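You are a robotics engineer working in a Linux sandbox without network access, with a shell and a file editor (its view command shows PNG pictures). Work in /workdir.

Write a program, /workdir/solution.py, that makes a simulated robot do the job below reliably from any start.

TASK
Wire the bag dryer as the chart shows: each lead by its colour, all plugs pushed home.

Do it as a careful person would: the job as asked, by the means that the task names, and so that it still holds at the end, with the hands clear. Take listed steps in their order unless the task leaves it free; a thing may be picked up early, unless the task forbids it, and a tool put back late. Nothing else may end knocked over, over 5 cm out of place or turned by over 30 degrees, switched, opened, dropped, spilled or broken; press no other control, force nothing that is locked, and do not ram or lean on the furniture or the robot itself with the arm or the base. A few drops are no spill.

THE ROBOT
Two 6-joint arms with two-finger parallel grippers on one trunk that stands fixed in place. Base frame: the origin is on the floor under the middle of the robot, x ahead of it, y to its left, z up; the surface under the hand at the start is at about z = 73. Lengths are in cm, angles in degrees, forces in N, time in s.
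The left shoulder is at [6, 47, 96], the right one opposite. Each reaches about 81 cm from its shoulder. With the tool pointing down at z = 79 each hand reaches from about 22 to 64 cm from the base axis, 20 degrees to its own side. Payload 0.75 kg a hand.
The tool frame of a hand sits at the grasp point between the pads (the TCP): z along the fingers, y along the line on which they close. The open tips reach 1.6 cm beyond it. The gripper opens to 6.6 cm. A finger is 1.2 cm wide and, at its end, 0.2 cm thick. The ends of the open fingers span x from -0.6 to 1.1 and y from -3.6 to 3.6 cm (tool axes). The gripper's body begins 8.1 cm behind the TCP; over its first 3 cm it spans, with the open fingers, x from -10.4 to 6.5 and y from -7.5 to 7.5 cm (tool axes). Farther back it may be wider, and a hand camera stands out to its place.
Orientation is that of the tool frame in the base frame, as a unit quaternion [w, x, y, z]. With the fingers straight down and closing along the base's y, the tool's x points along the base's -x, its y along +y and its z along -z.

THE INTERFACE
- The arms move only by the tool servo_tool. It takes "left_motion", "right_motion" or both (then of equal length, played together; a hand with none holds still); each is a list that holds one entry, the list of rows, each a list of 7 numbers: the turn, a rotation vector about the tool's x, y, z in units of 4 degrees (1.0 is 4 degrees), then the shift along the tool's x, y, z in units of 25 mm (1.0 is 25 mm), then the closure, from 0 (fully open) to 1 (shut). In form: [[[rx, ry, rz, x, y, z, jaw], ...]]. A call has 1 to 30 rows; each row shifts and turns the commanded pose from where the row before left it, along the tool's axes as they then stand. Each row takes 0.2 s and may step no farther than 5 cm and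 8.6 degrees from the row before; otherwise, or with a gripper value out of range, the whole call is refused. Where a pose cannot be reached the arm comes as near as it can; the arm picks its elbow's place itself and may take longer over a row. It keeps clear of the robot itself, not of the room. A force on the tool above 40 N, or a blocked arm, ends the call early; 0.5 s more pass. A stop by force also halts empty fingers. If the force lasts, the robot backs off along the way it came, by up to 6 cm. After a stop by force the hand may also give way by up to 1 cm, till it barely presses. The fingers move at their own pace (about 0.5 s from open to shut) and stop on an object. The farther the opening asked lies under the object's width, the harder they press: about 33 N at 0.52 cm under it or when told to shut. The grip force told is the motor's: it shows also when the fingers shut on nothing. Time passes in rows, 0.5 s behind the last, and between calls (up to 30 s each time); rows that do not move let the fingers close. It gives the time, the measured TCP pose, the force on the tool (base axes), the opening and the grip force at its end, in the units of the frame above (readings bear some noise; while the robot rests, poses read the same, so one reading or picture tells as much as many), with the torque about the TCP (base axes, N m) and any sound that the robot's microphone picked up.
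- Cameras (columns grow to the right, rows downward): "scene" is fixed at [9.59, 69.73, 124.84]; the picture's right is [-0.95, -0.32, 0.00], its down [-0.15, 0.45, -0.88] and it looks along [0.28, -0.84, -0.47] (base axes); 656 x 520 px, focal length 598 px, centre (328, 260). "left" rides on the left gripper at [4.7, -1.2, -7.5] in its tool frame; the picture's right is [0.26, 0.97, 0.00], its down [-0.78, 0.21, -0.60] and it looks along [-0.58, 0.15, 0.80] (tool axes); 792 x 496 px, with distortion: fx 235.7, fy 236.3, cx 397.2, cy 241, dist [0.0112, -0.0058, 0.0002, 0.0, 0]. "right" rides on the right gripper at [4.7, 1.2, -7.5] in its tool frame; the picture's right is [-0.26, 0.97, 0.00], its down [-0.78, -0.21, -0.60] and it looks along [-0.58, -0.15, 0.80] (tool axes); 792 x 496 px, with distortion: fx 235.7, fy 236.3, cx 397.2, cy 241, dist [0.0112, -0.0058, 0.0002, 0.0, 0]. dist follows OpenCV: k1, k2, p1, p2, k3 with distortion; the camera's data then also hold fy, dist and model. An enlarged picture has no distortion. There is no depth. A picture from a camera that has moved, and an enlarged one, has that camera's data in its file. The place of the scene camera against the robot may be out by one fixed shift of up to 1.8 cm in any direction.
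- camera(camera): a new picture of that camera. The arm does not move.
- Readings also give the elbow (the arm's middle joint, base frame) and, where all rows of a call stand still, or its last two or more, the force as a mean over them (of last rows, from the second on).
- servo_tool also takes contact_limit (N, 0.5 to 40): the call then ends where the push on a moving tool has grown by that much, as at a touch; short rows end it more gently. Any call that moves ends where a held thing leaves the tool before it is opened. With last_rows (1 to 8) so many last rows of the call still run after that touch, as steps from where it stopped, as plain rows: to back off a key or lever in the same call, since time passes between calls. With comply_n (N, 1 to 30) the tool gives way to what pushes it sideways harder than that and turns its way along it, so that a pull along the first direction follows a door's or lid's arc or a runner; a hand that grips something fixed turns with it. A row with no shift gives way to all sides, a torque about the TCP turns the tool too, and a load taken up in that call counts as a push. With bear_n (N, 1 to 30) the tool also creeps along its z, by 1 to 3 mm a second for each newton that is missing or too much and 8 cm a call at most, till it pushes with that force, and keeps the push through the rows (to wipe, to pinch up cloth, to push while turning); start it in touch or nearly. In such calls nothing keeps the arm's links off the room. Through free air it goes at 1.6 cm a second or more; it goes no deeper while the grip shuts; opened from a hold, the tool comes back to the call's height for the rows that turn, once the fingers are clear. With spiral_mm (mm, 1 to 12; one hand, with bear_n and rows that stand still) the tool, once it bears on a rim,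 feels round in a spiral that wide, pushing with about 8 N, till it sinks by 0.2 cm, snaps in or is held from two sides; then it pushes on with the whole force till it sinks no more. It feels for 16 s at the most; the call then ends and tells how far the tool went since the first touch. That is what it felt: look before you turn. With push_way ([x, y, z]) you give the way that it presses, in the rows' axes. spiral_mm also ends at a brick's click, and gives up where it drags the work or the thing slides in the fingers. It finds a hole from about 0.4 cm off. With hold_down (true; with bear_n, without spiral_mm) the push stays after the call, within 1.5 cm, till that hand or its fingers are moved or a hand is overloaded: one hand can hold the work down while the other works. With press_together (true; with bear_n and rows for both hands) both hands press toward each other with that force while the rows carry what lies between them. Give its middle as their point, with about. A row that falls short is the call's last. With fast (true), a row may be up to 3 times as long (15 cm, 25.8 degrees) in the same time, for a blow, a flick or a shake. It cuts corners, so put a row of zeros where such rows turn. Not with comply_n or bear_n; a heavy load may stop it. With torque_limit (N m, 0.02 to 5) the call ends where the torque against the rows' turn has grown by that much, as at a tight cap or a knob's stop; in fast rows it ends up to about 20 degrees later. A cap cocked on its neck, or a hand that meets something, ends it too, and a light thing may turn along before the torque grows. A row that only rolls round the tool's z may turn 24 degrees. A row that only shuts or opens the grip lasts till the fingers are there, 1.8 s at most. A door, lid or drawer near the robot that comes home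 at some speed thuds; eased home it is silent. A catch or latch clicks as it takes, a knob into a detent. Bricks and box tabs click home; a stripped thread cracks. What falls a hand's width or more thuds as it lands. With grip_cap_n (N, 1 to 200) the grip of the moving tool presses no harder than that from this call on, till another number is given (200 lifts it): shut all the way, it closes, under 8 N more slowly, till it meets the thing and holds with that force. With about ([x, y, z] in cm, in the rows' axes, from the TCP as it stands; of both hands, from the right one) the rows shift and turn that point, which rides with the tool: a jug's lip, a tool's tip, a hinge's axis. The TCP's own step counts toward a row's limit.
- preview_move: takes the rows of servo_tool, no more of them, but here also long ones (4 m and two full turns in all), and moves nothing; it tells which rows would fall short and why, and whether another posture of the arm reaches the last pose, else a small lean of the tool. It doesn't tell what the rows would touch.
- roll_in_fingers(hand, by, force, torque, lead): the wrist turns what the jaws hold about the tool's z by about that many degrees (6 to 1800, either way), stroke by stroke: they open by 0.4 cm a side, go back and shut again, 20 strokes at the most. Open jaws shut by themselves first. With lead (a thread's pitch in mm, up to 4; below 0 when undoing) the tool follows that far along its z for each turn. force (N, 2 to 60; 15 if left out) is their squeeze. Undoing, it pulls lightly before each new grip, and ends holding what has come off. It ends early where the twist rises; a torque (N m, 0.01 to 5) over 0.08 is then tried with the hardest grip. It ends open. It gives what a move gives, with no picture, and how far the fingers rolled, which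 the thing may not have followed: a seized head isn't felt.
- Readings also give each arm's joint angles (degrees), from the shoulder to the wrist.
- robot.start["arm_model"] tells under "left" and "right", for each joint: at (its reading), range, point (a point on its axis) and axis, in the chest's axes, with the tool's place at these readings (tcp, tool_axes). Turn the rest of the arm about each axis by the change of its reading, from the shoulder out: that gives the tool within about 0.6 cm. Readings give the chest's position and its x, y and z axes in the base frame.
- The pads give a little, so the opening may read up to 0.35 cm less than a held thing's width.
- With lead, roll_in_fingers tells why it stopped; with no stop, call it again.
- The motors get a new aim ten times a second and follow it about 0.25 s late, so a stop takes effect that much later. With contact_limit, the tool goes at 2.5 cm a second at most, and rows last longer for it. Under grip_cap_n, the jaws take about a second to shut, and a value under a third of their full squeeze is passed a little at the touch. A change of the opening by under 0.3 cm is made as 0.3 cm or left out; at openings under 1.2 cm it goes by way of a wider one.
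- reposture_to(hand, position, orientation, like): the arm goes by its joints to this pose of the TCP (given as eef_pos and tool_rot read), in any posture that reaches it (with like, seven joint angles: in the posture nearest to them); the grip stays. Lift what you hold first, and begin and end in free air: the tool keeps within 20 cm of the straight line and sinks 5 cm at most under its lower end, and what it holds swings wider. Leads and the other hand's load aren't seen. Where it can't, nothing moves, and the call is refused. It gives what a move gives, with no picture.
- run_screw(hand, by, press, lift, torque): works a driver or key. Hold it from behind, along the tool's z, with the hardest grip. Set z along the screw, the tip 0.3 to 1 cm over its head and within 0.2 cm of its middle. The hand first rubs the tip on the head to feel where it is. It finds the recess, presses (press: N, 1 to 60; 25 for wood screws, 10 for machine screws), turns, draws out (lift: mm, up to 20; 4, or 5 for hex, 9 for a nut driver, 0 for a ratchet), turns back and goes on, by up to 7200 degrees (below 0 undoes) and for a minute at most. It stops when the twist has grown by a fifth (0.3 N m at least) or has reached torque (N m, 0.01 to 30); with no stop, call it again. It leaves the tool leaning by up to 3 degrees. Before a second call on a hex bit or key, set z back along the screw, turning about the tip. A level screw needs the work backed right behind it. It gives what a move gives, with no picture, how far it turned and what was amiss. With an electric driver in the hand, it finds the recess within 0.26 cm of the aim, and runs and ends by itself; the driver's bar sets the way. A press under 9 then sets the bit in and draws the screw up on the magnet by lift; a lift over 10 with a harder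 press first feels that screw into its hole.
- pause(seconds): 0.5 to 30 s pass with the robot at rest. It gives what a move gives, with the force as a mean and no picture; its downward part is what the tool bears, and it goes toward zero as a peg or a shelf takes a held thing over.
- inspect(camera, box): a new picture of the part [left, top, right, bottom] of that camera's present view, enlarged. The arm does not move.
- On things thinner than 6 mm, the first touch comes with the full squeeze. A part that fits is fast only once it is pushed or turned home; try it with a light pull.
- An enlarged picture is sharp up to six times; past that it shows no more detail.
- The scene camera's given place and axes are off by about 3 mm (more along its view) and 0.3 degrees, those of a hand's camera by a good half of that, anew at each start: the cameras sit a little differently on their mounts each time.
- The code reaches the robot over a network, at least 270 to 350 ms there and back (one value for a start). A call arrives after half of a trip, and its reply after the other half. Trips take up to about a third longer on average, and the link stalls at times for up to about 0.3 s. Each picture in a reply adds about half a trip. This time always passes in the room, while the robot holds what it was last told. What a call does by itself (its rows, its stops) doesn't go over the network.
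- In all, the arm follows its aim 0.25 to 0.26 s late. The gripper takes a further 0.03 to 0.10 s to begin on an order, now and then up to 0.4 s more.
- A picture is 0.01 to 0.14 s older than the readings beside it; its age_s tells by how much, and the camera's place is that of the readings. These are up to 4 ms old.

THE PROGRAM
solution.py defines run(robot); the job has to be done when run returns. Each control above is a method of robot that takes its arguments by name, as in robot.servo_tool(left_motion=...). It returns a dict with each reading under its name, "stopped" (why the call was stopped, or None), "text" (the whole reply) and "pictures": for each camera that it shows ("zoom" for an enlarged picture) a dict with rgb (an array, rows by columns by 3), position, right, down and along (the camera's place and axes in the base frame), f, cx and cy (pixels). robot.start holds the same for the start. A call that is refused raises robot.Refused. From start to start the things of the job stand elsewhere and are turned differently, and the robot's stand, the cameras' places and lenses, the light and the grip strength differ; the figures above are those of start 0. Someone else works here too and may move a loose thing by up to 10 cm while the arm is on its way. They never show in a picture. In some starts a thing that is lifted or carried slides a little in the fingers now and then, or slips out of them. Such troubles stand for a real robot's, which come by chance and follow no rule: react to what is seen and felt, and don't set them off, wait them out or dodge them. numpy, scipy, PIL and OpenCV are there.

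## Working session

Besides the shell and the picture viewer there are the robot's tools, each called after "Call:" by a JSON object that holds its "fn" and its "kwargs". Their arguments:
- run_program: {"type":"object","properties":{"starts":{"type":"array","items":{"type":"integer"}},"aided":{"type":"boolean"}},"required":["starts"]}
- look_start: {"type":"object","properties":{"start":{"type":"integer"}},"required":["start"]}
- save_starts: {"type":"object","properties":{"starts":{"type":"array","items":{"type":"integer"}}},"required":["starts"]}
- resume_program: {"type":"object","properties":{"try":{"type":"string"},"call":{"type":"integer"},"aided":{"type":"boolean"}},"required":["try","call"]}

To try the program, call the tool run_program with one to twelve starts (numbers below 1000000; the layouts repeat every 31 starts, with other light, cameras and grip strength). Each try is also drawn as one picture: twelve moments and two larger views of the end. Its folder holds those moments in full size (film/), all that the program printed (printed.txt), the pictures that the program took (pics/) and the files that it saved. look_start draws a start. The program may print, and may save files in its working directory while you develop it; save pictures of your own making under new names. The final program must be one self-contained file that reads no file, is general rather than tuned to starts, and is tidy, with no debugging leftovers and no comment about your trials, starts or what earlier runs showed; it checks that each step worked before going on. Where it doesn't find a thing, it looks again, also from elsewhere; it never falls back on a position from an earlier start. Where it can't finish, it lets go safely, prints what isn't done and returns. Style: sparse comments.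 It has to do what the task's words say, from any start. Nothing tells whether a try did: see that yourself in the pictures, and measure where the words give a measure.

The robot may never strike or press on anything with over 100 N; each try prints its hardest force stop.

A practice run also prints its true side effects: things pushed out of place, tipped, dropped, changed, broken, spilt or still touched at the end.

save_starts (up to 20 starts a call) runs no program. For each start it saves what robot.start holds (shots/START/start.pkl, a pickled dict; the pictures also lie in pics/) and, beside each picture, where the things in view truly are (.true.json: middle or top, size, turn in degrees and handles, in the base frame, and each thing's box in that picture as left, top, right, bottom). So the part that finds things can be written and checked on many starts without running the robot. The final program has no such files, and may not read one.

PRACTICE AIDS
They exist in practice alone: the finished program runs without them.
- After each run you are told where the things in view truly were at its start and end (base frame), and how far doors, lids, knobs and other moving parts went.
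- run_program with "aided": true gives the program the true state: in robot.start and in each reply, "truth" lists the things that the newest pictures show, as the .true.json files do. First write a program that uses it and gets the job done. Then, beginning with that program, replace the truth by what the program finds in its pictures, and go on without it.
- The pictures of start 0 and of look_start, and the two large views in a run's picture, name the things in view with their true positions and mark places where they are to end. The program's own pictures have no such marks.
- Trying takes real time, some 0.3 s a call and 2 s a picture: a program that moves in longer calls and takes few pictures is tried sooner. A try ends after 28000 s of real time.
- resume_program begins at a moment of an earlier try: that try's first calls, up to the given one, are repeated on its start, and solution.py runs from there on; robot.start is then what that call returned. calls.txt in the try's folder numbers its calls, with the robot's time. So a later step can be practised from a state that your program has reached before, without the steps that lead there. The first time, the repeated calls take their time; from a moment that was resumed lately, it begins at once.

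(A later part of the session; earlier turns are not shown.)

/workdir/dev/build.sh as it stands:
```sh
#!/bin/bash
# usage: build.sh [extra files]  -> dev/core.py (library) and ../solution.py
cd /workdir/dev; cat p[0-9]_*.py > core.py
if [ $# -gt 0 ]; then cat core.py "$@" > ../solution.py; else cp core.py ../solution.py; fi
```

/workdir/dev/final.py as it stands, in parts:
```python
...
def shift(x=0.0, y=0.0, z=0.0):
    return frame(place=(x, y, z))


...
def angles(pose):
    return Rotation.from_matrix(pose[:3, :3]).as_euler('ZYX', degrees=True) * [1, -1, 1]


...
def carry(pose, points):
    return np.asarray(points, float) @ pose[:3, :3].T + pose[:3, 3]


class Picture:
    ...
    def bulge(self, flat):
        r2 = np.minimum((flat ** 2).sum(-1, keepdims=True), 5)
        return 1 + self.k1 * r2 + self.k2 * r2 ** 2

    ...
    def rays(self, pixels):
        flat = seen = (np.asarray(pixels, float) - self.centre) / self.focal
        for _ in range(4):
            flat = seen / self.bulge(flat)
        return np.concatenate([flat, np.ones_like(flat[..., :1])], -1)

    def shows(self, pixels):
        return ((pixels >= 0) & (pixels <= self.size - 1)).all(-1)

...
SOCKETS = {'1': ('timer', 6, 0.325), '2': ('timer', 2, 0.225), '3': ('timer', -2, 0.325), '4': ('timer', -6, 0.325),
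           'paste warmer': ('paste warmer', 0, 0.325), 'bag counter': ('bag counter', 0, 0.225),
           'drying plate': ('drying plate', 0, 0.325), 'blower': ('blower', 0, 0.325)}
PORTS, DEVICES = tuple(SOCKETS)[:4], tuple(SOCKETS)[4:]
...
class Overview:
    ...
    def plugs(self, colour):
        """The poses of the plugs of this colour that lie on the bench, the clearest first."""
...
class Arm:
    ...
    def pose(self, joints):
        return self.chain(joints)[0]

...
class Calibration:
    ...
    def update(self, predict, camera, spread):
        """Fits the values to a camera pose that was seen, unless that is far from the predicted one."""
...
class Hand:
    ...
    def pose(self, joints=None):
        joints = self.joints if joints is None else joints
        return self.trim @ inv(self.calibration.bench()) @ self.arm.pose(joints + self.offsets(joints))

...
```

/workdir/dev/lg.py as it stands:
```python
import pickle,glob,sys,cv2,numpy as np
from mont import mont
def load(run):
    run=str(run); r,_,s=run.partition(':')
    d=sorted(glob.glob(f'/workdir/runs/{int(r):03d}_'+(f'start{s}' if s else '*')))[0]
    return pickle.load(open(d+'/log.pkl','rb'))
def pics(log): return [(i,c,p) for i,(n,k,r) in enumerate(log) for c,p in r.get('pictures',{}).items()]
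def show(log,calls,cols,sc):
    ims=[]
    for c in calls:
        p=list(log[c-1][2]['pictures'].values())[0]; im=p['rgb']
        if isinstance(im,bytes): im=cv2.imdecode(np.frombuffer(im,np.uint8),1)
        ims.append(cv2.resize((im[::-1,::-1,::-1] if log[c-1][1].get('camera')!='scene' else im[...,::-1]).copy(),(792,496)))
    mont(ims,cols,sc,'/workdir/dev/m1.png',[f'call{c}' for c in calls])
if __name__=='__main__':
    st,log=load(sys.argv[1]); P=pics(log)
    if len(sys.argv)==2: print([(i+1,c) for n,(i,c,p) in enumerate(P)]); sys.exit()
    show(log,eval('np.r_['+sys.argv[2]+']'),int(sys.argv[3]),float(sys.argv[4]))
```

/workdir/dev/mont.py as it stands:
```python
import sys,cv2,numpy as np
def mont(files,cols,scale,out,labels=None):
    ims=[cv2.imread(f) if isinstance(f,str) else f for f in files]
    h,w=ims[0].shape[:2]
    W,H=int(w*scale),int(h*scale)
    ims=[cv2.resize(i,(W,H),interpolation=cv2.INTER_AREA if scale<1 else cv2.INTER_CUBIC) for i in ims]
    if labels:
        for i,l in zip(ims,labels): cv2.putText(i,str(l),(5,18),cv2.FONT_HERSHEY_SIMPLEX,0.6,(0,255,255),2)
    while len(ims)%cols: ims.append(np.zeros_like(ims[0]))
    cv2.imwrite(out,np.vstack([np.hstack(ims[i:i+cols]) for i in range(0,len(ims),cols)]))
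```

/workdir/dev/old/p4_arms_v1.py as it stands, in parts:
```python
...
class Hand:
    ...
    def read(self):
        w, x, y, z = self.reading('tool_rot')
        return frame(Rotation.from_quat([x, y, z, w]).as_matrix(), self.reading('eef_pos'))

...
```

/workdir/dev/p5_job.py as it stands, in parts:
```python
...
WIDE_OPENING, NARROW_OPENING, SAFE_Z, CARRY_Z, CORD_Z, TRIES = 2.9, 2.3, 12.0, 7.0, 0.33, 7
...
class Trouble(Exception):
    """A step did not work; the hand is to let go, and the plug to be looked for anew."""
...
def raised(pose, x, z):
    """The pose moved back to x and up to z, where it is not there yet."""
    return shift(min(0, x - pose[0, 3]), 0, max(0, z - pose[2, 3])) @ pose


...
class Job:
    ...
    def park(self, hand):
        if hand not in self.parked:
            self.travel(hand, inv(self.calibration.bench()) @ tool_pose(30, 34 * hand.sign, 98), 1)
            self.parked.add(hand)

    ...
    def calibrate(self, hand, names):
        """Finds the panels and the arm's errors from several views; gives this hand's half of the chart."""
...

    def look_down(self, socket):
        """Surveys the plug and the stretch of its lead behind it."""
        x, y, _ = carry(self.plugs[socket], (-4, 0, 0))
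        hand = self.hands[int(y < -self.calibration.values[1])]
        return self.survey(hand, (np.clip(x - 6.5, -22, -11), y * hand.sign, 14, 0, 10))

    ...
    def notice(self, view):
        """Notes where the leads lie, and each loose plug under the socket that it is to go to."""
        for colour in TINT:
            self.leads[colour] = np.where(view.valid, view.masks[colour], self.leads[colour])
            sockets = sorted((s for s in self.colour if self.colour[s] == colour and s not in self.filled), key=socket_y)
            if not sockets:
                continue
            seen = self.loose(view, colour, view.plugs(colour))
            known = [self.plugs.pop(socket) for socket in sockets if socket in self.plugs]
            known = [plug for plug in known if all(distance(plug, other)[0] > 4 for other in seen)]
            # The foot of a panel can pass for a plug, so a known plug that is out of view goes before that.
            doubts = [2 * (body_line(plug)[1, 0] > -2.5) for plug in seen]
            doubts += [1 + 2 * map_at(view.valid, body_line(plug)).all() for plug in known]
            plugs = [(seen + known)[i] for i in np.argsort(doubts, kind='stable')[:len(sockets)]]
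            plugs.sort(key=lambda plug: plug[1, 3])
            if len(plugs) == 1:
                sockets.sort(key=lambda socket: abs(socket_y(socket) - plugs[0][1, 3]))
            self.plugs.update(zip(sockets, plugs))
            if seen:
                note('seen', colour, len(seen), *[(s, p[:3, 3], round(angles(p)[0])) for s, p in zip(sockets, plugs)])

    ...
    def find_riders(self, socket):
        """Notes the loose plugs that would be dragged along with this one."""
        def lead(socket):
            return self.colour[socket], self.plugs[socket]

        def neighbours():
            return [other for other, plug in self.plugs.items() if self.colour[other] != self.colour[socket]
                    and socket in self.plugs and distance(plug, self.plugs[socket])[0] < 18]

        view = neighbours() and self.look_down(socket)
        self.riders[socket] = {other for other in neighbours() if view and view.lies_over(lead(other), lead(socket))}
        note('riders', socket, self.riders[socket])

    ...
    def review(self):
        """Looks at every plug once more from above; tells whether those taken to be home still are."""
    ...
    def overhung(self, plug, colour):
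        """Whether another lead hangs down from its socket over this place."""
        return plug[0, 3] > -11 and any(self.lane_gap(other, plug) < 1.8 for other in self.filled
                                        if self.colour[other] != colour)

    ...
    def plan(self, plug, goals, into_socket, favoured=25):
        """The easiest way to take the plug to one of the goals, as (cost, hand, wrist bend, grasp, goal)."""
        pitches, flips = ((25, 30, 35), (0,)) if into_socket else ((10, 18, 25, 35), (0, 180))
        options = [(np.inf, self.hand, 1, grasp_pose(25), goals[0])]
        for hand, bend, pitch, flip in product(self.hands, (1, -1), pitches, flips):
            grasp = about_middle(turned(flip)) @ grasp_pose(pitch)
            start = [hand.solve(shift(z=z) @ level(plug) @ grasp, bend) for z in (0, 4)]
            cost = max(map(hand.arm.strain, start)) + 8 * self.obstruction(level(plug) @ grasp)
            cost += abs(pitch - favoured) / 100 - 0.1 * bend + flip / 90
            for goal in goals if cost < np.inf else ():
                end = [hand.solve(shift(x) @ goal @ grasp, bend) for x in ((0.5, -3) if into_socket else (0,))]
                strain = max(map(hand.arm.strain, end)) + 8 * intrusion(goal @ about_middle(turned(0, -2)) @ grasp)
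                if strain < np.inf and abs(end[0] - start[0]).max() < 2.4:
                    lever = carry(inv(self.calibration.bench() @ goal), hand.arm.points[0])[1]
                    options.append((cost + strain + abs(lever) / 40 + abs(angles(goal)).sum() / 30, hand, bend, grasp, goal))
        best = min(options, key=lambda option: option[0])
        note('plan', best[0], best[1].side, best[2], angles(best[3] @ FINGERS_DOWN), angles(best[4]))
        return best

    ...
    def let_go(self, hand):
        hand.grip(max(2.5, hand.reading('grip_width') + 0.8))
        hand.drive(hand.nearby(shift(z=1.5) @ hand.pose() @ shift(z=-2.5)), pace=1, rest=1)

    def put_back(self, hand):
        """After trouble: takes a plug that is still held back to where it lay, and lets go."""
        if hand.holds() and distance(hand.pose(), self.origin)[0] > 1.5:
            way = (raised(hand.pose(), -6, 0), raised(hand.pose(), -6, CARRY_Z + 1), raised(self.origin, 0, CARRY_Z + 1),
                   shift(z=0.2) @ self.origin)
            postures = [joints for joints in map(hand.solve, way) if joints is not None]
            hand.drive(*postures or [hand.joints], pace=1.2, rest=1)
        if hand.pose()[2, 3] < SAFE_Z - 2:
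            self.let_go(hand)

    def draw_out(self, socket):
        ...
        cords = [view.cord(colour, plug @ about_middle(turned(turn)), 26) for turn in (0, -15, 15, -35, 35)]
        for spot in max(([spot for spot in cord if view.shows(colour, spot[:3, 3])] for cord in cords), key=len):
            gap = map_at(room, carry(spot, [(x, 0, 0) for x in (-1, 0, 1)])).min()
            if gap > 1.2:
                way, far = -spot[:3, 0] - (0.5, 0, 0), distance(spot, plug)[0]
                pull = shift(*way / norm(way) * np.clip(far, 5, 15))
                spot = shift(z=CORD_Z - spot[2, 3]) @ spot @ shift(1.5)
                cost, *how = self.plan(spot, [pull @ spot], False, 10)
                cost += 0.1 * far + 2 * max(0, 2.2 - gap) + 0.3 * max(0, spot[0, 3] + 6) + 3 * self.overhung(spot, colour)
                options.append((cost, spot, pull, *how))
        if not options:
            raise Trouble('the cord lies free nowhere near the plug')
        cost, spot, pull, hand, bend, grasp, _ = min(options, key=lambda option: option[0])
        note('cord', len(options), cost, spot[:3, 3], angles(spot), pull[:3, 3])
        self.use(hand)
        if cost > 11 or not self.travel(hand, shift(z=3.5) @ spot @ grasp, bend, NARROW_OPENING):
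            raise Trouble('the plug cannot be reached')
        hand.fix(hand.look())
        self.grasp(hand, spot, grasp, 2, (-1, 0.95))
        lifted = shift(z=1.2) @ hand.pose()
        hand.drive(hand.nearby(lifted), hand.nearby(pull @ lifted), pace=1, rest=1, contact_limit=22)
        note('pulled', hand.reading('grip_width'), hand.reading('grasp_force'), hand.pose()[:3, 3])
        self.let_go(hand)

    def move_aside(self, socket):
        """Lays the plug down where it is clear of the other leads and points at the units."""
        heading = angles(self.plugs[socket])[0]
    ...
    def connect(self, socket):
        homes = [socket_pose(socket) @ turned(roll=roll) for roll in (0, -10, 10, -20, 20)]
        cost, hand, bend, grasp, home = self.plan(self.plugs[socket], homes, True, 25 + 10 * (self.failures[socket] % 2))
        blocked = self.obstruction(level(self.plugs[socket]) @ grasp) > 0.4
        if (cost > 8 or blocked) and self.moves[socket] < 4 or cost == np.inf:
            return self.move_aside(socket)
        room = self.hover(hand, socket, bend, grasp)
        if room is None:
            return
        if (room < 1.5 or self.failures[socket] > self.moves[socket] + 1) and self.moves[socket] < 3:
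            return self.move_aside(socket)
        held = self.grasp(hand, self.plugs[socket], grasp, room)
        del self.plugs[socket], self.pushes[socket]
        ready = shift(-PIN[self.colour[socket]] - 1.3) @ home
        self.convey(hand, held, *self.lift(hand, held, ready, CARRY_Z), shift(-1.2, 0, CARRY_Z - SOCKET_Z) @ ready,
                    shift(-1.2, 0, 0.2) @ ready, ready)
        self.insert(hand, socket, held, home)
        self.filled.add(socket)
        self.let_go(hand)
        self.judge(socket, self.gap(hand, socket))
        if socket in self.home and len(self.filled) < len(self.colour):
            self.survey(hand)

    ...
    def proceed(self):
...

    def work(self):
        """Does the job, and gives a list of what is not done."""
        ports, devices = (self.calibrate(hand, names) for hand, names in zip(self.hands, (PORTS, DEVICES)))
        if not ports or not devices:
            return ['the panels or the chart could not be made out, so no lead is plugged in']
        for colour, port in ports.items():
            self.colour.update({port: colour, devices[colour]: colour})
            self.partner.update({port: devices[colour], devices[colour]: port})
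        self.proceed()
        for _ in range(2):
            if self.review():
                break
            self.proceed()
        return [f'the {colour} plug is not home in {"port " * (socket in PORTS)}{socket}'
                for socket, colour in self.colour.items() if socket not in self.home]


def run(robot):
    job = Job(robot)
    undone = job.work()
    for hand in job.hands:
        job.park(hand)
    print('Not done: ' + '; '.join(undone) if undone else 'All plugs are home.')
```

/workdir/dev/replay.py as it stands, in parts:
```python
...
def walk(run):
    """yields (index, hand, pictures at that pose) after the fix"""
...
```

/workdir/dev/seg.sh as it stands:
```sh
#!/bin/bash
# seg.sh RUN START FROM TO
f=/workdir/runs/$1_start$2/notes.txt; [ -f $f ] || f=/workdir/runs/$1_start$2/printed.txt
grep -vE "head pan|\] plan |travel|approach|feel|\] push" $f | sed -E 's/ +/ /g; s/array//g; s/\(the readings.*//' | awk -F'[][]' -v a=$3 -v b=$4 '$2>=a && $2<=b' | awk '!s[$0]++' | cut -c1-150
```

```bash
cd /workdir/dev; ./seg.sh 025 7869 354 600 | grep -vE "free|measure"; echo; ./seg.sh 026 7869 220 600 | grep -vE "free|measure|touch|down|snap"
```

```text
[358] seen red 1 ('1', ([-1.2 , -6.4 , 0.28]), 1)
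[358] === next find_riders 1
[358] riders 1 set()
[358] === next connect 1
[361] cord 7 4.07 [-12.99 -2.09 0.33] [-73.68 -0. 0. ] [-8.52 10.47 -0. ]
[370] down [0.18 0. 0.15] [ 3.53 -6.04 3.2 ]
[372] pulled 0.18 32.9 [-22.28 10.38 3.14]
[377] seen red 1 ('1', ([-12.08, -1.85, 0.38]), -38)
[377] === next find_riders 1
[377] riders 1 set()
[377] === next connect 1
[380] room 3.5
[383] down [-0.03 -0.06 0.03] [-1.78 1.72 1.6 ]
[390] touch [ 0.16 0.04 -0.1 ]
[395] !! None ['heard: snap']
[401] RESULT 1 True 0.02
[405] RESULT paste warmer True 0.09
[408] RESULT bag counter True 0.06
[411] RESULT 1 True 0.0
[414] RESULT 2 True 0.06
[417] RESULT 3 True 0.06
[422] RESULT 4 True 0.02
[425] RESULT drying plate True 0.1
[428] RESULT blower True 0.03

[220] === next find_riders 4
[223] seen red 1 ('1', ([-8.52, 2.94, 0.24]), 22)
[223] seen white 1 ('2', ([-11.17, 9.27, 0.31]), 17)
[223] seen blue 1 ('4', ([-8.71, -1.71, 0.28]), -13)
[223] riders 4 {'1'}
[223] === next move_aside 2
[226] room 5.81
[236] seen red 1 ('1', ([-8.59, 2.88, 0.33]), 26)
[236] seen white 1 ('2', ([-9.54, 10.7 , 0.33]), 4)
[236] seen yellow 1 ('3', ([ -5.75, -10.9 , 0.34]), -24)
[236] seen blue 1 ('4', ([-8.81, -1.72, 0.43]), -14)
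[236] === next find_riders 1
[238] seen red 1 ('1', ([-8.49, 2.85, 0.23]), 23)
[238] seen blue 1 ('4', ([-8.74, -1.73, 0.3 ]), -13)
[238] riders 1 set()
[238] === next connect 1
[241] room 2.28
[263] RESULT 1 True 0.06
[266] seen white 1 ('2', ([-9.59, 10.71, 0.37]), 4)
[266] seen yellow 1 ('3', ([ -5.69, -10.69, 0.3 ]), -30)
[266] seen blue 1 ('4', ([-4.41, 5.97, 0.32]), 22)
[266] === next find_riders 2
[268] seen white 1 ('2', ([-9.59, 10.87, 0.37]), 5)
[268] seen blue 1 ('4', ([-4.46, 6.14, 0.26]), 23)
[268] riders 2 set()
[268] === next connect 2
[271] room 4.5
[294] RESULT 2 True 0.02
[297] seen yellow 1 ('3', ([ -5.78, -10.83, 0.29]), -34)
[297] seen blue 1 ('4', ([-5.22, 6.45, 0.35]), 29)
[297] === next find_riders 4
[299] seen yellow 1 ('3', ([ -5.71, -10.83, 0.21]), -31)
[299] seen blue 1 ('4', ([-5.17, 6.41, 0.34]), 27)
[299] riders 4 set()
[299] === next connect 4
[302] room 0.0
[306] room 0.0
[309] seen yellow 1 ('3', ([ -5.7 , -10.85, 0.2 ]), -31)
[309] seen blue 1 ('4', ([-5.13, 6.43, 0.31]), 27)
[309] cord 8 3.22 [-15.13 0.98 0.33] [51.61 -0. 0. ] [-10.47 -7.32 -0. ]
[317] pulled 0.18 33.0 [-26.59 -7.53 3.06]
[322] seen yellow 1 ('3', ([ -5.65, -10.48, 0.29]), -26)
[324] seen yellow 1 ('3', ([ -5.71, -10.48, 0.34]), -27)
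[326] seen yellow 1 ('3', ([ -5.67, -10.64, 0.26]), -28)
[328] seen yellow 1 ('3', ([ -5.79, -10.57, 0.38]), -29)
[330] seen yellow 1 ('3', ([ -5.71, -10.54, 0.35]), -27)
[330] seen blue 1 ('4', ([-17.14, 0.93, 0.42]), 40)
[330] === next find_riders 4
[333] seen blue 1 ('4', ([-16.99, 0.85, 0.28]), 38)
[333] riders 4 set()
[333] === next connect 4
[337] room 4.28
[356] RESULT 4 True -0.07
[359] seen yellow 1 ('3', ([ -5.64, -10.46, 0.28]), -26)
[359] === next find_riders 3
[359] riders 3 set()
[359] === next connect 3
[363] room 3.88
[388] RESULT 3 True 0.02
```

```bash
cd /workdir/dev; python3 lg.py 26:7869 "223,238,266,309" 2 0.9; cat strip.py
```

```text
import re,ast
s=open('/workdir/dev/core.py').read()
s=s.replace("def note(*words):\n    pass\n\n\n","")
s=re.sub(r"\n +if seen:\n +note\(.*\)","",s)
s=re.sub(r"\n +note\(.*\)","",s)
assert 'note(' not in s
ast.parse(s)
open('/workdir/dev/final.py','w').write(s)
print(len(s.split('\n')),'lines; longest',max(map(len,s.split('\n'))))
```

View /workdir/dev/m1.png

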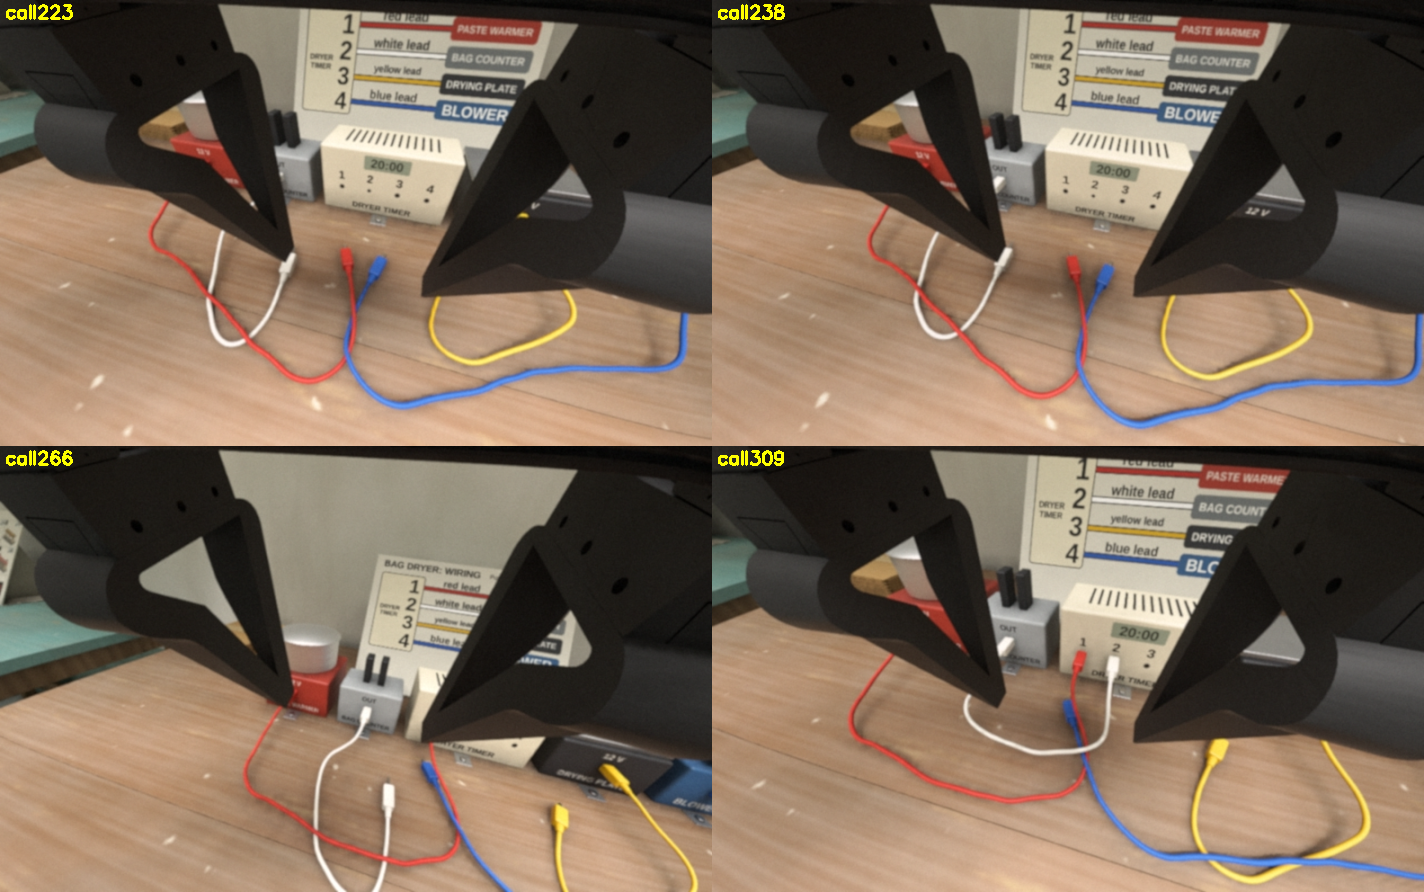

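```bash
cd /workdir/dev; ./build.sh; python3 strip.py; cat > unused.py <<'E'
import ast,re,sys
s=open('/workdir/dev/final.py').read(); t=ast.parse(s)
loads=[n.id for n in ast.walk(t) if isinstance(n,ast.Name) and isinstance(n.ctx,ast.Load)]+[n.attr for n in ast.walk(t) if isinstance(n,ast.Attribute) and isinstance(n.ctx,ast.Load)]
defs=set()
for n in ast.walk(t):
    if isinstance(n,(ast.FunctionDef,ast.ClassDef)): defs.add(n.name)
    if isinstance(n,ast.Name) and isinstance(n.ctx,ast.Store): defs.add(n.id)
    if isinstance(n,ast.Attribute) and isinstance(n.ctx,ast.Store): defs.add(n.attr)
    if isinstance(n,ast.alias): defs.add(n.asname or n.name)
print('unused',sorted(d for d in defs if d not in loads))
for f in ast.walk(t):
    if isinstance(f,ast.FunctionDef):
        st={n.id for n in ast.walk(f) if isinstance(n,ast.Name) and isinstance(n.ctx,ast.Store)}|{a.arg for a in f.args.args}
        ld={n.id for n in ast.walk(f) if isinstance(n,ast.Name) and isinstance(n.ctx,ast.Load)}
        if st-ld-{'_','self'}: print(f.name,st-ld-{'_'})
for i,l in enumerate(s.split('\n'),1):
    if len(l)>120: print(i,len(l),l.strip()[:60])
E
python3 unused.py; cat p0_head.py p1_geo.py p2_panels.py p2_tchart.py; head -c 600 p9_sheet.py
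```

```text
1486 lines; longest 125
unused ['_', '__init__', 'rays', 'run']
982 121 sockets = sorted((s for s in self.colour if self.colour[s] =
1129 125 options.append((cost + strain + abs(lever) / 40 + abs(angles
1201 121 way = (raised(hand.pose(), -6, 0), raised(hand.pose(), -6, C
1223 122 cost += 0.1 * far + 2 * max(0, 2.2 - gap) + 0.3 * max(0, spo
1331 121 cost, hand, bend, grasp, home = self.plan(self.plugs[socket]
"""Wires the bag dryer as its chart shows.

Lengths are in cm. The bench frame has its origin at the foot of the timer's front panel, x into the
units, y to the left and z up. The arms' readings are too coarse for the sockets, so each hand camera
finds its own place from the print on the front panels, and the plugs are measured in the same pictures.
"""
import base64
from collections import Counter
from contextlib import suppress
from functools import lru_cache
from itertools import islice, product

import cv2
import numpy as np
from numpy.linalg import inv, norm
from scipy.spatial.transform import Rotation


# ---------------------------------------------------------------- geometry

def frame(turn=np.eye(3), place=(0, 0, 0)):
    pose = np.eye(4)
    pose[:3, :3], pose[:3, 3] = turn, place
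    return pose


def shift(x=0.0, y=0.0, z=0.0):
    return frame(place=(x, y, z))


def turned(yaw=0.0, pitch=0.0, roll=0.0):
    """A turn in degrees; a positive pitch raises the x axis."""
    return frame(Rotation.from_euler('ZYX', [yaw, -pitch, roll], degrees=True).as_matrix())


def angles(pose):
    return Rotation.from_matrix(pose[:3, :3]).as_euler('ZYX', degrees=True) * [1, -1, 1]


def twist(six):
    return frame(Rotation.from_rotvec(six[:3]).as_matrix(), six[3:])


def rotvec(turn):
    return Rotation.from_matrix(turn[:3, :3]).as_rotvec()


def carry(pose, points):
    return np.asarray(points, float) @ pose[:3, :3].T + pose[:3, 3]


class Picture:
    """A camera picture; `read` is the camera's pose by the arm's readings."""

    def __init__(self, shot):
        self.rgb = np.ascontiguousarray(shot['rgb'])
        self.grey = cv2.cvtColor(self.rgb, cv2.COLOR_RGB2GRAY).astype(np.float32)
        self.size = np.array(self.grey.shape[::-1])
        self.focal = np.array([shot['f'], shot.get('fy', shot['f'])])
        self.centre = np.array([shot['cx'], shot['cy']]) - 0.5
        self.k1, self.k2 = shot.get('dist', (0, 0))[:2]
        axes = np.column_stack([shot['right'], shot['down'], shot['along']])
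        self.read = frame(Rotation.from_matrix(axes).as_matrix(), shot['position'])

    def bulge(self, flat):
        r2 = np.minimum((flat ** 2).sum(-1, keepdims=True), 5)
        return 1 + self.k1 * r2 + self.k2 * r2 ** 2

    def pixels(self, points):
        flat = points[..., :2] / np.maximum(points[..., 2:], 1e-3)
        return flat * self.bulge(flat) * self.focal + self.centre

    def rays(self, pixels):
        flat = seen = (np.asarray(pixels, float) - self.centre) / self.focal
        for _ in range(4):
            flat = seen / self.bulge(flat)
        return np.concatenate([flat, np.ones_like(flat[..., :1])], -1)

    def shows(self, pixels):
        return ((pixels >= 0) & (pixels <= self.size - 1)).all(-1)

    def sample(self, image, pixels):
        pixels = pixels.astype(np.float32)
        return cv2.remap(image, pixels[..., 0], pixels[..., 1], cv2.INTER_LINEAR)


# ---------------------------------------------------------------- the front panels

SOCKET_Z = 4.0
# name: (y of the middle, grey of the paint, grey of the print, half length of the name)
UNITS = {'paste warmer': (28.43, 82, 205, 4.5), 'bag counter': (15.77, 145, 35, 4.2),
         'timer': (0.0, 190, 35, 4.4), 'drying plate': (-17.48, 48, 200, 4.4), 'blower': (-30.97, 66, 170, 3.0)}
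# name: (unit, y from the unit's middle, radius of the bore)
SOCKETS = {'1': ('timer', 6, 0.325), '2': ('timer', 2, 0.225), '3': ('timer', -2, 0.325), '4': ('timer', -6, 0.325),
           'paste warmer': ('paste warmer', 0, 0.325), 'bag counter': ('bag counter', 0, 0.225),
           'drying plate': ('drying plate', 0, 0.325), 'blower': ('blower', 0, 0.325)}
PORTS, DEVICES = tuple(SOCKETS)[:4], tuple(SOCKETS)[4:]
GRAIN, PANEL_Y, PANEL_Z = 0.02, 8.0, 7.4


def socket_pose(name):
    unit, y, _ = SOCKETS[name]
    return shift(0, UNITS[unit][0] + y, SOCKET_Z)


@lru_cache(None)
def lettering(text):
    """The print of a unit's name, a port's number or a socket's label; 1 is ink."""
    sheet = cv2.imdecode(np.frombuffer(base64.b64decode(LETTERING), np.uint8), cv2.IMREAD_GRAYSCALE) / np.float32(255)
    if text in UNITS:
        line = 55 * list(UNITS).index(text)
        return sheet[line:line + 55]
    if text in PORTS:
        return sheet[330:, 60 * int(text) - 60:60 * int(text)]
    return sheet[275:330, :130] if text == '12 V' else sheet[275:330, 130:260]


@lru_cache(None)
def panel_art(unit):
    """The unit's panel as seen from the front, and its landmarks as (y, z, half width, half height)."""
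    _, paint, ink, half = UNITS[unit]
    art = np.full((round(PANEL_Z / GRAIN), round(2 * PANEL_Y / GRAIN)), paint, np.float32)

    def stamp(text, y, top):
        letters = lettering(text)
        row, col = round((PANEL_Z - top) / GRAIN), round((PANEL_Y - y) / GRAIN) - letters.shape[1] // 2
        art[row:row + letters.shape[0], col:col + letters.shape[1]] += letters * (ink - paint)

    stamp(unit, 0, 1.8)
    marks = [(y, 1.2, 0.72, 0.56) for y in np.linspace(0.6 - half, half - 0.6, round(1.8 * half))]
    rows, cols = np.indices(art.shape) + 0.5
    for name, (owner, y, bore) in SOCKETS.items():
        if owner != unit:
            continue
        if unit == 'timer':
            stamp(name, y, 6.5)
            marks.append((y, 5.8, 0.64, 0.72))
        else:
            stamp('OUT' if unit == 'bag counter' else '12 V', 0, 6.4)
            marks += [(0.6, 5.84, 0.72, 0.56), (-0.7, 5.84, 0.64, 0.56)]
        radius = np.hypot(PANEL_Y - cols * GRAIN - y, PANEL_Z - rows * GRAIN - SOCKET_Z)
        art += np.clip((bore + 0.07 - radius) / GRAIN + 0.5, 0, 1) * (150 - paint)
        art += np.clip((bore - radius) / GRAIN + 0.5, 0, 1) * (35 - 150)
        marks.append((y, SOCKET_Z, bore + 0.2, bore + 0.2))
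    return art, marks


def panel_grid(y, z, half_y, half_z, step):
    ys = y - step * np.arange(-round(half_y / step), round(half_y / step) + 1)
    zs = z - step * np.arange(-round(half_z / step), round(half_z / step) + 1)
    return np.stack(np.broadcast_arrays(0.0, ys[None, :], zs[:, None]), -1)


@lru_cache(None)
def art_patch(unit, mark, step, blur_y, blur_z):
    art = cv2.GaussianBlur(panel_art(unit)[0], (0, 0), sigmaX=blur_y / GRAIN, sigmaY=blur_z / GRAIN)
    grid = panel_grid(*mark, step)
    cols, rows = (PANEL_Y - grid[..., 1]) / GRAIN - 0.5, (PANEL_Z - grid[..., 2]) / GRAIN - 0.5
    return cv2.remap(art, cols.astype(np.float32), rows.astype(np.float32), cv2.INTER_LINEAR)


def best_match(image, patch):
    """The correlation at the best place of the patch, and that place's offset from the image's middle."""
    score = cv2.matchTemplate(image, patch, cv2.TM_CCOEFF_NORMED)
    row, col = np.unravel_index(score.argmax(), score.shape)
    if not (0 < row < score.shape[0] - 1 and 0 < col < score.shape[1] - 1):
        return 0.0, np.zeros(2)
    fine = [(a - c) / (2 * (a - 2 * b + c) - 1e-9)
            for a, b, c in (score[row, col - 1:col + 2], score[row - 1:row + 2, col])]
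    return float(score[row, col]), np.array([col, row]) + fine - (np.array(score.shape[::-1]) - 1) / 2


def spot_landmarks(picture, camera, reach, least):
    """Rows of (bench point, ray, its error) for the landmarks found within `reach` of where they are due."""
    found = []
    for unit, (middle, *_) in UNITS.items():
        to_camera = inv(camera) @ shift(y=middle)
        for mark in panel_art(unit)[1]:
            y, z, half_y, half_z = mark
            corners = carry(to_camera, [(0, y + a * half_y, z + b * half_z) for a in (-1, 1) for b in (-1, 1)])
            px = picture.pixels(corners)
            if corners[:, 2].min() < 2 or not picture.shows(px).all():
                continue
            pixel = np.array([2 * half_y / norm(px[2] - px[0]), 2 * half_z / norm(px[1] - px[0])])
            if pixel.max() > 0.25:
                continue
            step = 0.02 if pixel.min() < 0.04 and reach < 0.5 else 0.04
            blur = 0.015 * 1.5 ** np.maximum(0, np.round(np.log(0.65 * pixel / 0.015) / np.log(1.5)))
            patch = art_patch(unit, mark, step, *blur)
            grid = panel_grid(y, z, half_y + reach, half_z + reach, step)
            score, off = best_match(picture.sample(picture.grey, picture.pixels(carry(to_camera, grid))), patch)
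            if score > least:
                seen = carry(to_camera, (0, y - off[0] * step, z - off[1] * step))
                error = np.hypot(0.25 / picture.focal[0], 0.008 / seen[2])
                found.append([0, middle + y, z, *(seen[:2] / seen[2]), error])
    return found


def fit_camera(found, camera, prior, slack, tolerance):
    """The camera pose that fits the landmarks, held loosely to the prior; also the inliers and the pose's spread."""
    found = np.array(found)
    sigma = np.repeat([np.radians(slack[0]), slack[1]], 3)

    def misses(pose):
        seen = carry(inv(pose), found[:, :3])
        return (seen[:, :2] / seen[:, 2:] - found[:, 3:5]) / found[:, 5:]

    def residuals(six, weights):
        pose = camera @ twist(six)
        off = inv(prior) @ pose
        return np.r_[(misses(pose) * weights[:, None]).ravel(), np.r_[rotvec(off), off[:3, 3]] / sigma]

    six = np.zeros(6)
    for scale in (*np.geomspace(tolerance, 2, 5), 2):
        weights = 1 / (1 + (norm(misses(camera @ twist(six)), axis=1) / scale) ** 2)
        now = residuals(six, weights)
        slope = np.column_stack([(residuals(six + 1e-5 * e, weights) - now) / 1e-5 for e in np.eye(6)])
        six = six - np.linalg.lstsq(slope, now, rcond=None)[0]
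    pose = camera @ twist(six)
    spread = np.sqrt(np.diag(inv(slope.T @ slope)))
    return pose, found[norm(misses(pose), axis=1) < 3], (np.degrees(norm(spread[:3])), norm(spread[3:]))


def agreeing(found, camera):
    """The camera turned by the offset on which most landmarks agree."""
    found = np.array(found)
    due = carry(inv(camera), found[:, :3])
    due /= norm(due, axis=1, keepdims=True)
    seen = np.column_stack([found[:, 3:5], np.ones(len(found))])
    turns = np.cross(seen / norm(seen, axis=1, keepdims=True), due)
    close = norm(turns[:, None] - turns[None], axis=2) < 0.015
    return camera @ twist(np.r_[turns[close[close.sum(1).argmax()]].mean(0), 0, 0, 0])


def locate(pictures, prior, reach=1.2, slack=(2.0, 0.7)):
    """The camera's pose in the bench frame as (pose, inliers, spread), or None."""
    camera, fix = prior, None
    for radius, least, tolerance in ((reach, 0.7, 20), (0.4, 0.8, 8), (0.16, 0.86, 3)):
        found = [row for picture in pictures for row in spot_landmarks(picture, camera, radius, least)]
        if len(found) < 4:
            return None
        fix = fit_camera(found, camera if fix else agreeing(found, camera), prior, slack, tolerance)
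        camera = fix[0]
    return fix if len(fix[1]) >= 4 else None


def search_panels(pictures, guess):
    """Like locate, where the row of units may be far from the guess."""
    step, hits = 0.1, []
    for picture in pictures:
        for depth in (-3, 0, 3, 6):
            for roll in (-6, -3, 0, 3, 6):
                plane = shift(depth, guess[1, 3], 2) @ turned(roll=roll)
                grid = carry(inv(guess) @ plane, panel_grid(0, 0, 36, 7, step))
                image = picture.sample(picture.grey, picture.pixels(grid))
                image += np.indices(image.shape).sum(0) % 2 * np.float32(4)
                for unit, (middle, _, _, half) in UNITS.items():
                    score, off = best_match(image, art_patch(unit, (0, 1.3, half + 0.3, 0.8), step, 0.08, 0.1))
                    origin = plane @ shift(0, -off[0] * step - middle, -off[1] * step - 1.3)
                    hits.append((score, inv(origin) @ guess))
    best = None
    for _, camera in sorted(hits, key=lambda hit: -hit[0])[:6]:
        fix = locate(pictures, camera, 0.8, (6.0, 4.0))
        fix = fix and locate(pictures, fix[0], 0.8, (6.0, 4.0))
        if fix and (best is None or len(fix[1]) > len(best[1])):
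            best = fix
        if best and len(best[1]) >= 24:
            break
    return best if best and len(best[1]) >= 12 else None



# ---------------------------------------------------------------- the chart

CHART = shift(12.5) @ turned(0, -30)
CHART_STEP = 0.1


def chart_sign(name, size):
    """A port's number, dark on light, or a device's name, light on dark, at about the chart's size."""
    letters = lettering(name)
    if name in PORTS:
        letters, scale = 1 - letters, 2.55
    else:
        half = UNITS[name][3]
        margin = max(0, letters.shape[1] // 2 - round(half / GRAIN) - 8)
        letters, scale = letters[:, margin:letters.shape[1] - margin], 5.7 / half
    scale *= size * GRAIN / CHART_STEP
    return cv2.GaussianBlur(cv2.resize(letters, None, fx=scale, fy=scale, interpolation=cv2.INTER_AREA), (0, 0), 1)


def line_colour(strip, paper):
    """The colour of the line that runs through this strip of the chart; None where the strip is hidden."""
    rows = np.median(strip, 1) + 8
    blank = rows[rows.sum(1).argmax()]
    red, green, blue = np.log(rows / blank).T
    scores = {'red': red - green, 'yellow': green - blue, 'blue': blue - red, 'white': np.array(0.25)}
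    return max(scores, key=lambda colour: scores[colour].max()) if blank.mean() > 0.6 * paper else None


def read_chart(picture, camera, names):
    """Which lead the chart draws to each of the ports, or of the devices, as {colour: name}; empty if unclear."""
    least, beside = (0.8, (2.8, 4.0)) if names == PORTS else (0.6, (-8.8, -7.4))
    for roll in (0, -2.5, 2.5, -5, 5):
        grid = carry(inv(camera) @ CHART @ turned(roll=roll), panel_grid(0, 18, 28, 15, CHART_STEP))
        rgb = picture.sample(picture.rgb, picture.pixels(grid))
        grey = rgb.mean(2, dtype=np.float32) + np.indices(rgb.shape[:2]).sum(0) % 2 * np.float32(4)
        wiring, columns = {}, []
        for name in names:
            score, off = max((best_match(grey.astype(np.float32), chart_sign(name, size))
                              for size in np.geomspace(0.85, 1.18, 12)), key=lambda match: match[0])
            col, row = off + np.array(grey.shape[::-1]) / 2
            left, right = (int(col + way / CHART_STEP) for way in beside)
            strip = rgb[max(0, int(row) - 9):int(row) + 10, max(0, left):max(0, right)]
            if score > least and strip.size:
                wiring[line_colour(strip, np.percentile(grey, 90))] = name
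                columns.append(col * CHART_STEP)
        if len(wiring) == len(names) and None not in wiring and np.ptp(columns) < 1.5:
            return wiring
    return {}


# The lettering of the front panels, a 1-bit picture with 0.2 mm per pixel.
LETTERING = """
iVBORw0KGgoAAAANSUhEUgAAAcwAAAGQAQAAAAAL7G2nAAAQYklEQVR42u3cu67kthkAYAoCzBSLqE1hmK/gMkWwehU/QoA0LowlD1xs6TZV9lW0WCBb
7iOECwM5ZbRwQyMMmf9GipqRZqQDpHAwSs54z4y+GQ0vP686Sj2Ox3FxdDlPShn4GbLvfnn+6H7/p++/V6p36tUd2ucclRo9/OQAv+Rock74Zl1S2is7
KZ3zrIYIn6JszoF+FZqVsvALCKIjPTNOfVbDrLKHy4H3MglOdfg6/VqoQwpXnndpdiuaK52UDfSPH+WCkXqindBpTV2hXmWmTws1QB3SmagHqhc6MdXw
KiSVTipP8GwYOZmQGl/obLLQQO9EFFIA3htoxNS0nlIbqUbaIw1qLBSuFH7lJO4j/JsonOAgdfD/cAxAJ6QBE8sgHYDiK/jrQv8DdFZfq4bOSCfNdAgG
vnmlQ6E69CEhVSs6EP2FqL5NQ6G+0nHSX2KlZq
```

```bash
cd /workdir/dev; python3 - <<'E'
def rep(a,b,n=1):
    global s
    assert s.count(a)==n,(a,s.count(a)); s=s.replace(a,b)
s=open('p1_geo.py').read()
a=s.index('    def rays('); b=s.index('    def shows(')
s=s[:a]+s[b:]
rep('''    def bulge(self, flat):
        r2 = np.minimum((flat ** 2).sum(-1, keepdims=True), 5)
        return 1 + self.k1 * r2 + self.k2 * r2 ** 2

''','')
rep('''        return flat * self.bulge(flat) * self.focal + self.centre''','''        r2 = np.minimum((flat ** 2).sum(-1, keepdims=True), 5)
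        return flat * (1 + self.k1 * r2 + self.k2 * r2 ** 2) * self.focal + self.centre''')
open('p1_geo.py','w').write(s)
s=open('p5_job.py').read()
rep('''            sockets = sorted((s for s in self.colour if self.colour[s] == colour and s not in self.filled), key=socket_y)
''','''            sockets = [s for s in sorted(self.colour, key=socket_y) if self.colour[s] == colour and s not in self.filled]
'''.replace("[s for s in sorted(self.colour, key=socket_y) if self.colour[s] == colour and s not in self.filled]","sorted({s for s in self.colour if self.colour[s] == colour} - self.filled, key=socket_y)"))
rep('''                    options.append((cost + strain + abs(lever) / 40 + abs(angles(goal)).sum() / 30, hand, bend, grasp, goal))
''','''                    total = cost + strain + abs(lever) / 40 + abs(angles(goal)).sum() / 30
                    options.append((total, hand, bend, grasp, goal))
''')
rep('''            way = (raised(hand.pose(), -6, 0), raised(hand.pose(), -6, CARRY_Z + 1), raised(self.origin, 0, CARRY_Z + 1),
                   shift(z=0.2) @ self.origin)
''','''            way = (raised(hand.pose(), -6, 0), raised(hand.pose(), -6, CARRY_Z + 1),
                   raised(self.origin, 0, CARRY_Z + 1), shift(z=0.2) @ self.origin)
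''')
rep('''                cost += 0.1 * far + 2 * max(0, 2.2 - gap) + 0.3 * max(0, spot[0, 3] + 6) + 3 * self.overhung(spot, colour)
                options.append((cost, spot, pull, *how))
''','''                cramped = 2 * max(0, 2.2 - gap) + 0.3 * max(0, spot[0, 3] + 6) + 3 * self.overhung(spot, colour)
                options.append((cost + 0.1 * far + cramped, spot, pull, *how))
''')
rep('''        cost, hand, bend, grasp, home = self.plan(self.plugs[socket], homes, True, 25 + 10 * (self.failures[socket] % 2))
''','''        pitch = 35 if self.failures[socket] % 2 else 25
        cost, hand, bend, grasp, home = self.plan(self.plugs[socket], homes, True, pitch)
''')
rep('''    def look_down(self, socket):
        """Surveys the plug and the stretch of its lead behind it."""
        x, y, _ = carry(self.plugs[socket], (-4, 0, 0))
''','''    def look_down(self, plug):
        """Surveys the plug and the stretch of its lead behind it."""
        x, y, _ = carry(plug, (-4, 0, 0))
''')
rep("self.look_down(socket)","self.look_down(self.plugs[socket])",2)
rep('''hand.pose()[:3, 3])
        self.let_go(hand)

    def move_aside''','''hand.pose()[:3, 3])
        self.let_go(hand)
        self.look_down(spot)

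    def move_aside''')
a=s.index('    def work(self):')
s=s[:a]+'''    def work(self):
        ports, devices = (self.calibrate(hand, names) for hand, names in zip(self.hands, (PORTS, DEVICES)))
        if not ports or not devices:
            raise Trouble('the panels or the chart could not be made out')
        for colour, port in ports.items():
            self.colour.update({port: colour, devices[colour]: colour})
            self.partner.update({port: devices[colour], devices[colour]: port})
        self.proceed()
        for _ in range(2):
            if self.review():
                break
            self.proceed()


def run(robot):
    job = Job(robot)
    try:
        job.work()
    except (Trouble, robot.Refused) as trouble:
        print(f'Stopped: {trouble}')
        job.put_back(job.hand)
    for hand in job.hands:
        job.park(hand)
    undone = [f'port {socket}' if socket in PORTS else socket for socket in SOCKETS if socket not in job.home]
    print('Not done: no plug is home in ' + ', '.join(undone) if undone else 'All plugs are home.')
'''
open('p5_job.py','w').write(s)
E
./build.sh; python3 strip.py; python3 unused.py; cp final.py ../solution.py; cp final.py old/final_v6.py; grep -c $'\n\n\n\n' final.py; python3 - <<'E'
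import re
s=open('/workdir/solution.py').read(); print(len(re.findall(r'\n{4,}',s)), 'note' in s, re.findall(r'.*\b(?:open|pickle|truth)\b.*',s))
import random; random.seed(7)
L=list(range(31)); random.shuffle(L)
print([31*random.randrange(1000,30000)+l for l in L]); print(L)
E
```

```text
1482 lines; longest 120
unused ['_', '__init__', 'run']
1481
1 False []
[81372, 255573, 78325, 596470, 903059, 166258, 325166, 456776, 177506, 580241, 150637, 610932, 344371, 600122, 860023, 723770, 214607, 135683, 621773, 611243, 680011, 221854, 409273, 129955, 587405, 754356, 94768, 604303, 91555, 659777, 240198]
[28, 9, 19, 30, 29, 5, 7, 22, 0, 14, 8, 15, 23, 24, 21, 13, 25, 27, 6, 16, 26, 18, 11, 3, 17, 2, 1, 20, 12, 4, 10]
```

```bash
cd /workdir/dev; sed -i '1{/^$/d}' p2_tchart.py; ./build.sh; python3 strip.py; cp final.py ../solution.py; cp final.py old/final_v6.py; python3 - <<'E'
import re
s=open('/workdir/solution.py').read(); print(len(re.findall(r'\n{4,}',s)), re.findall(r'[^\n]\n\n?# -----',s))
E
```

```text
1481 lines; longest 120
0 ['}\n\n# -----', ']\n\n# -----']
```

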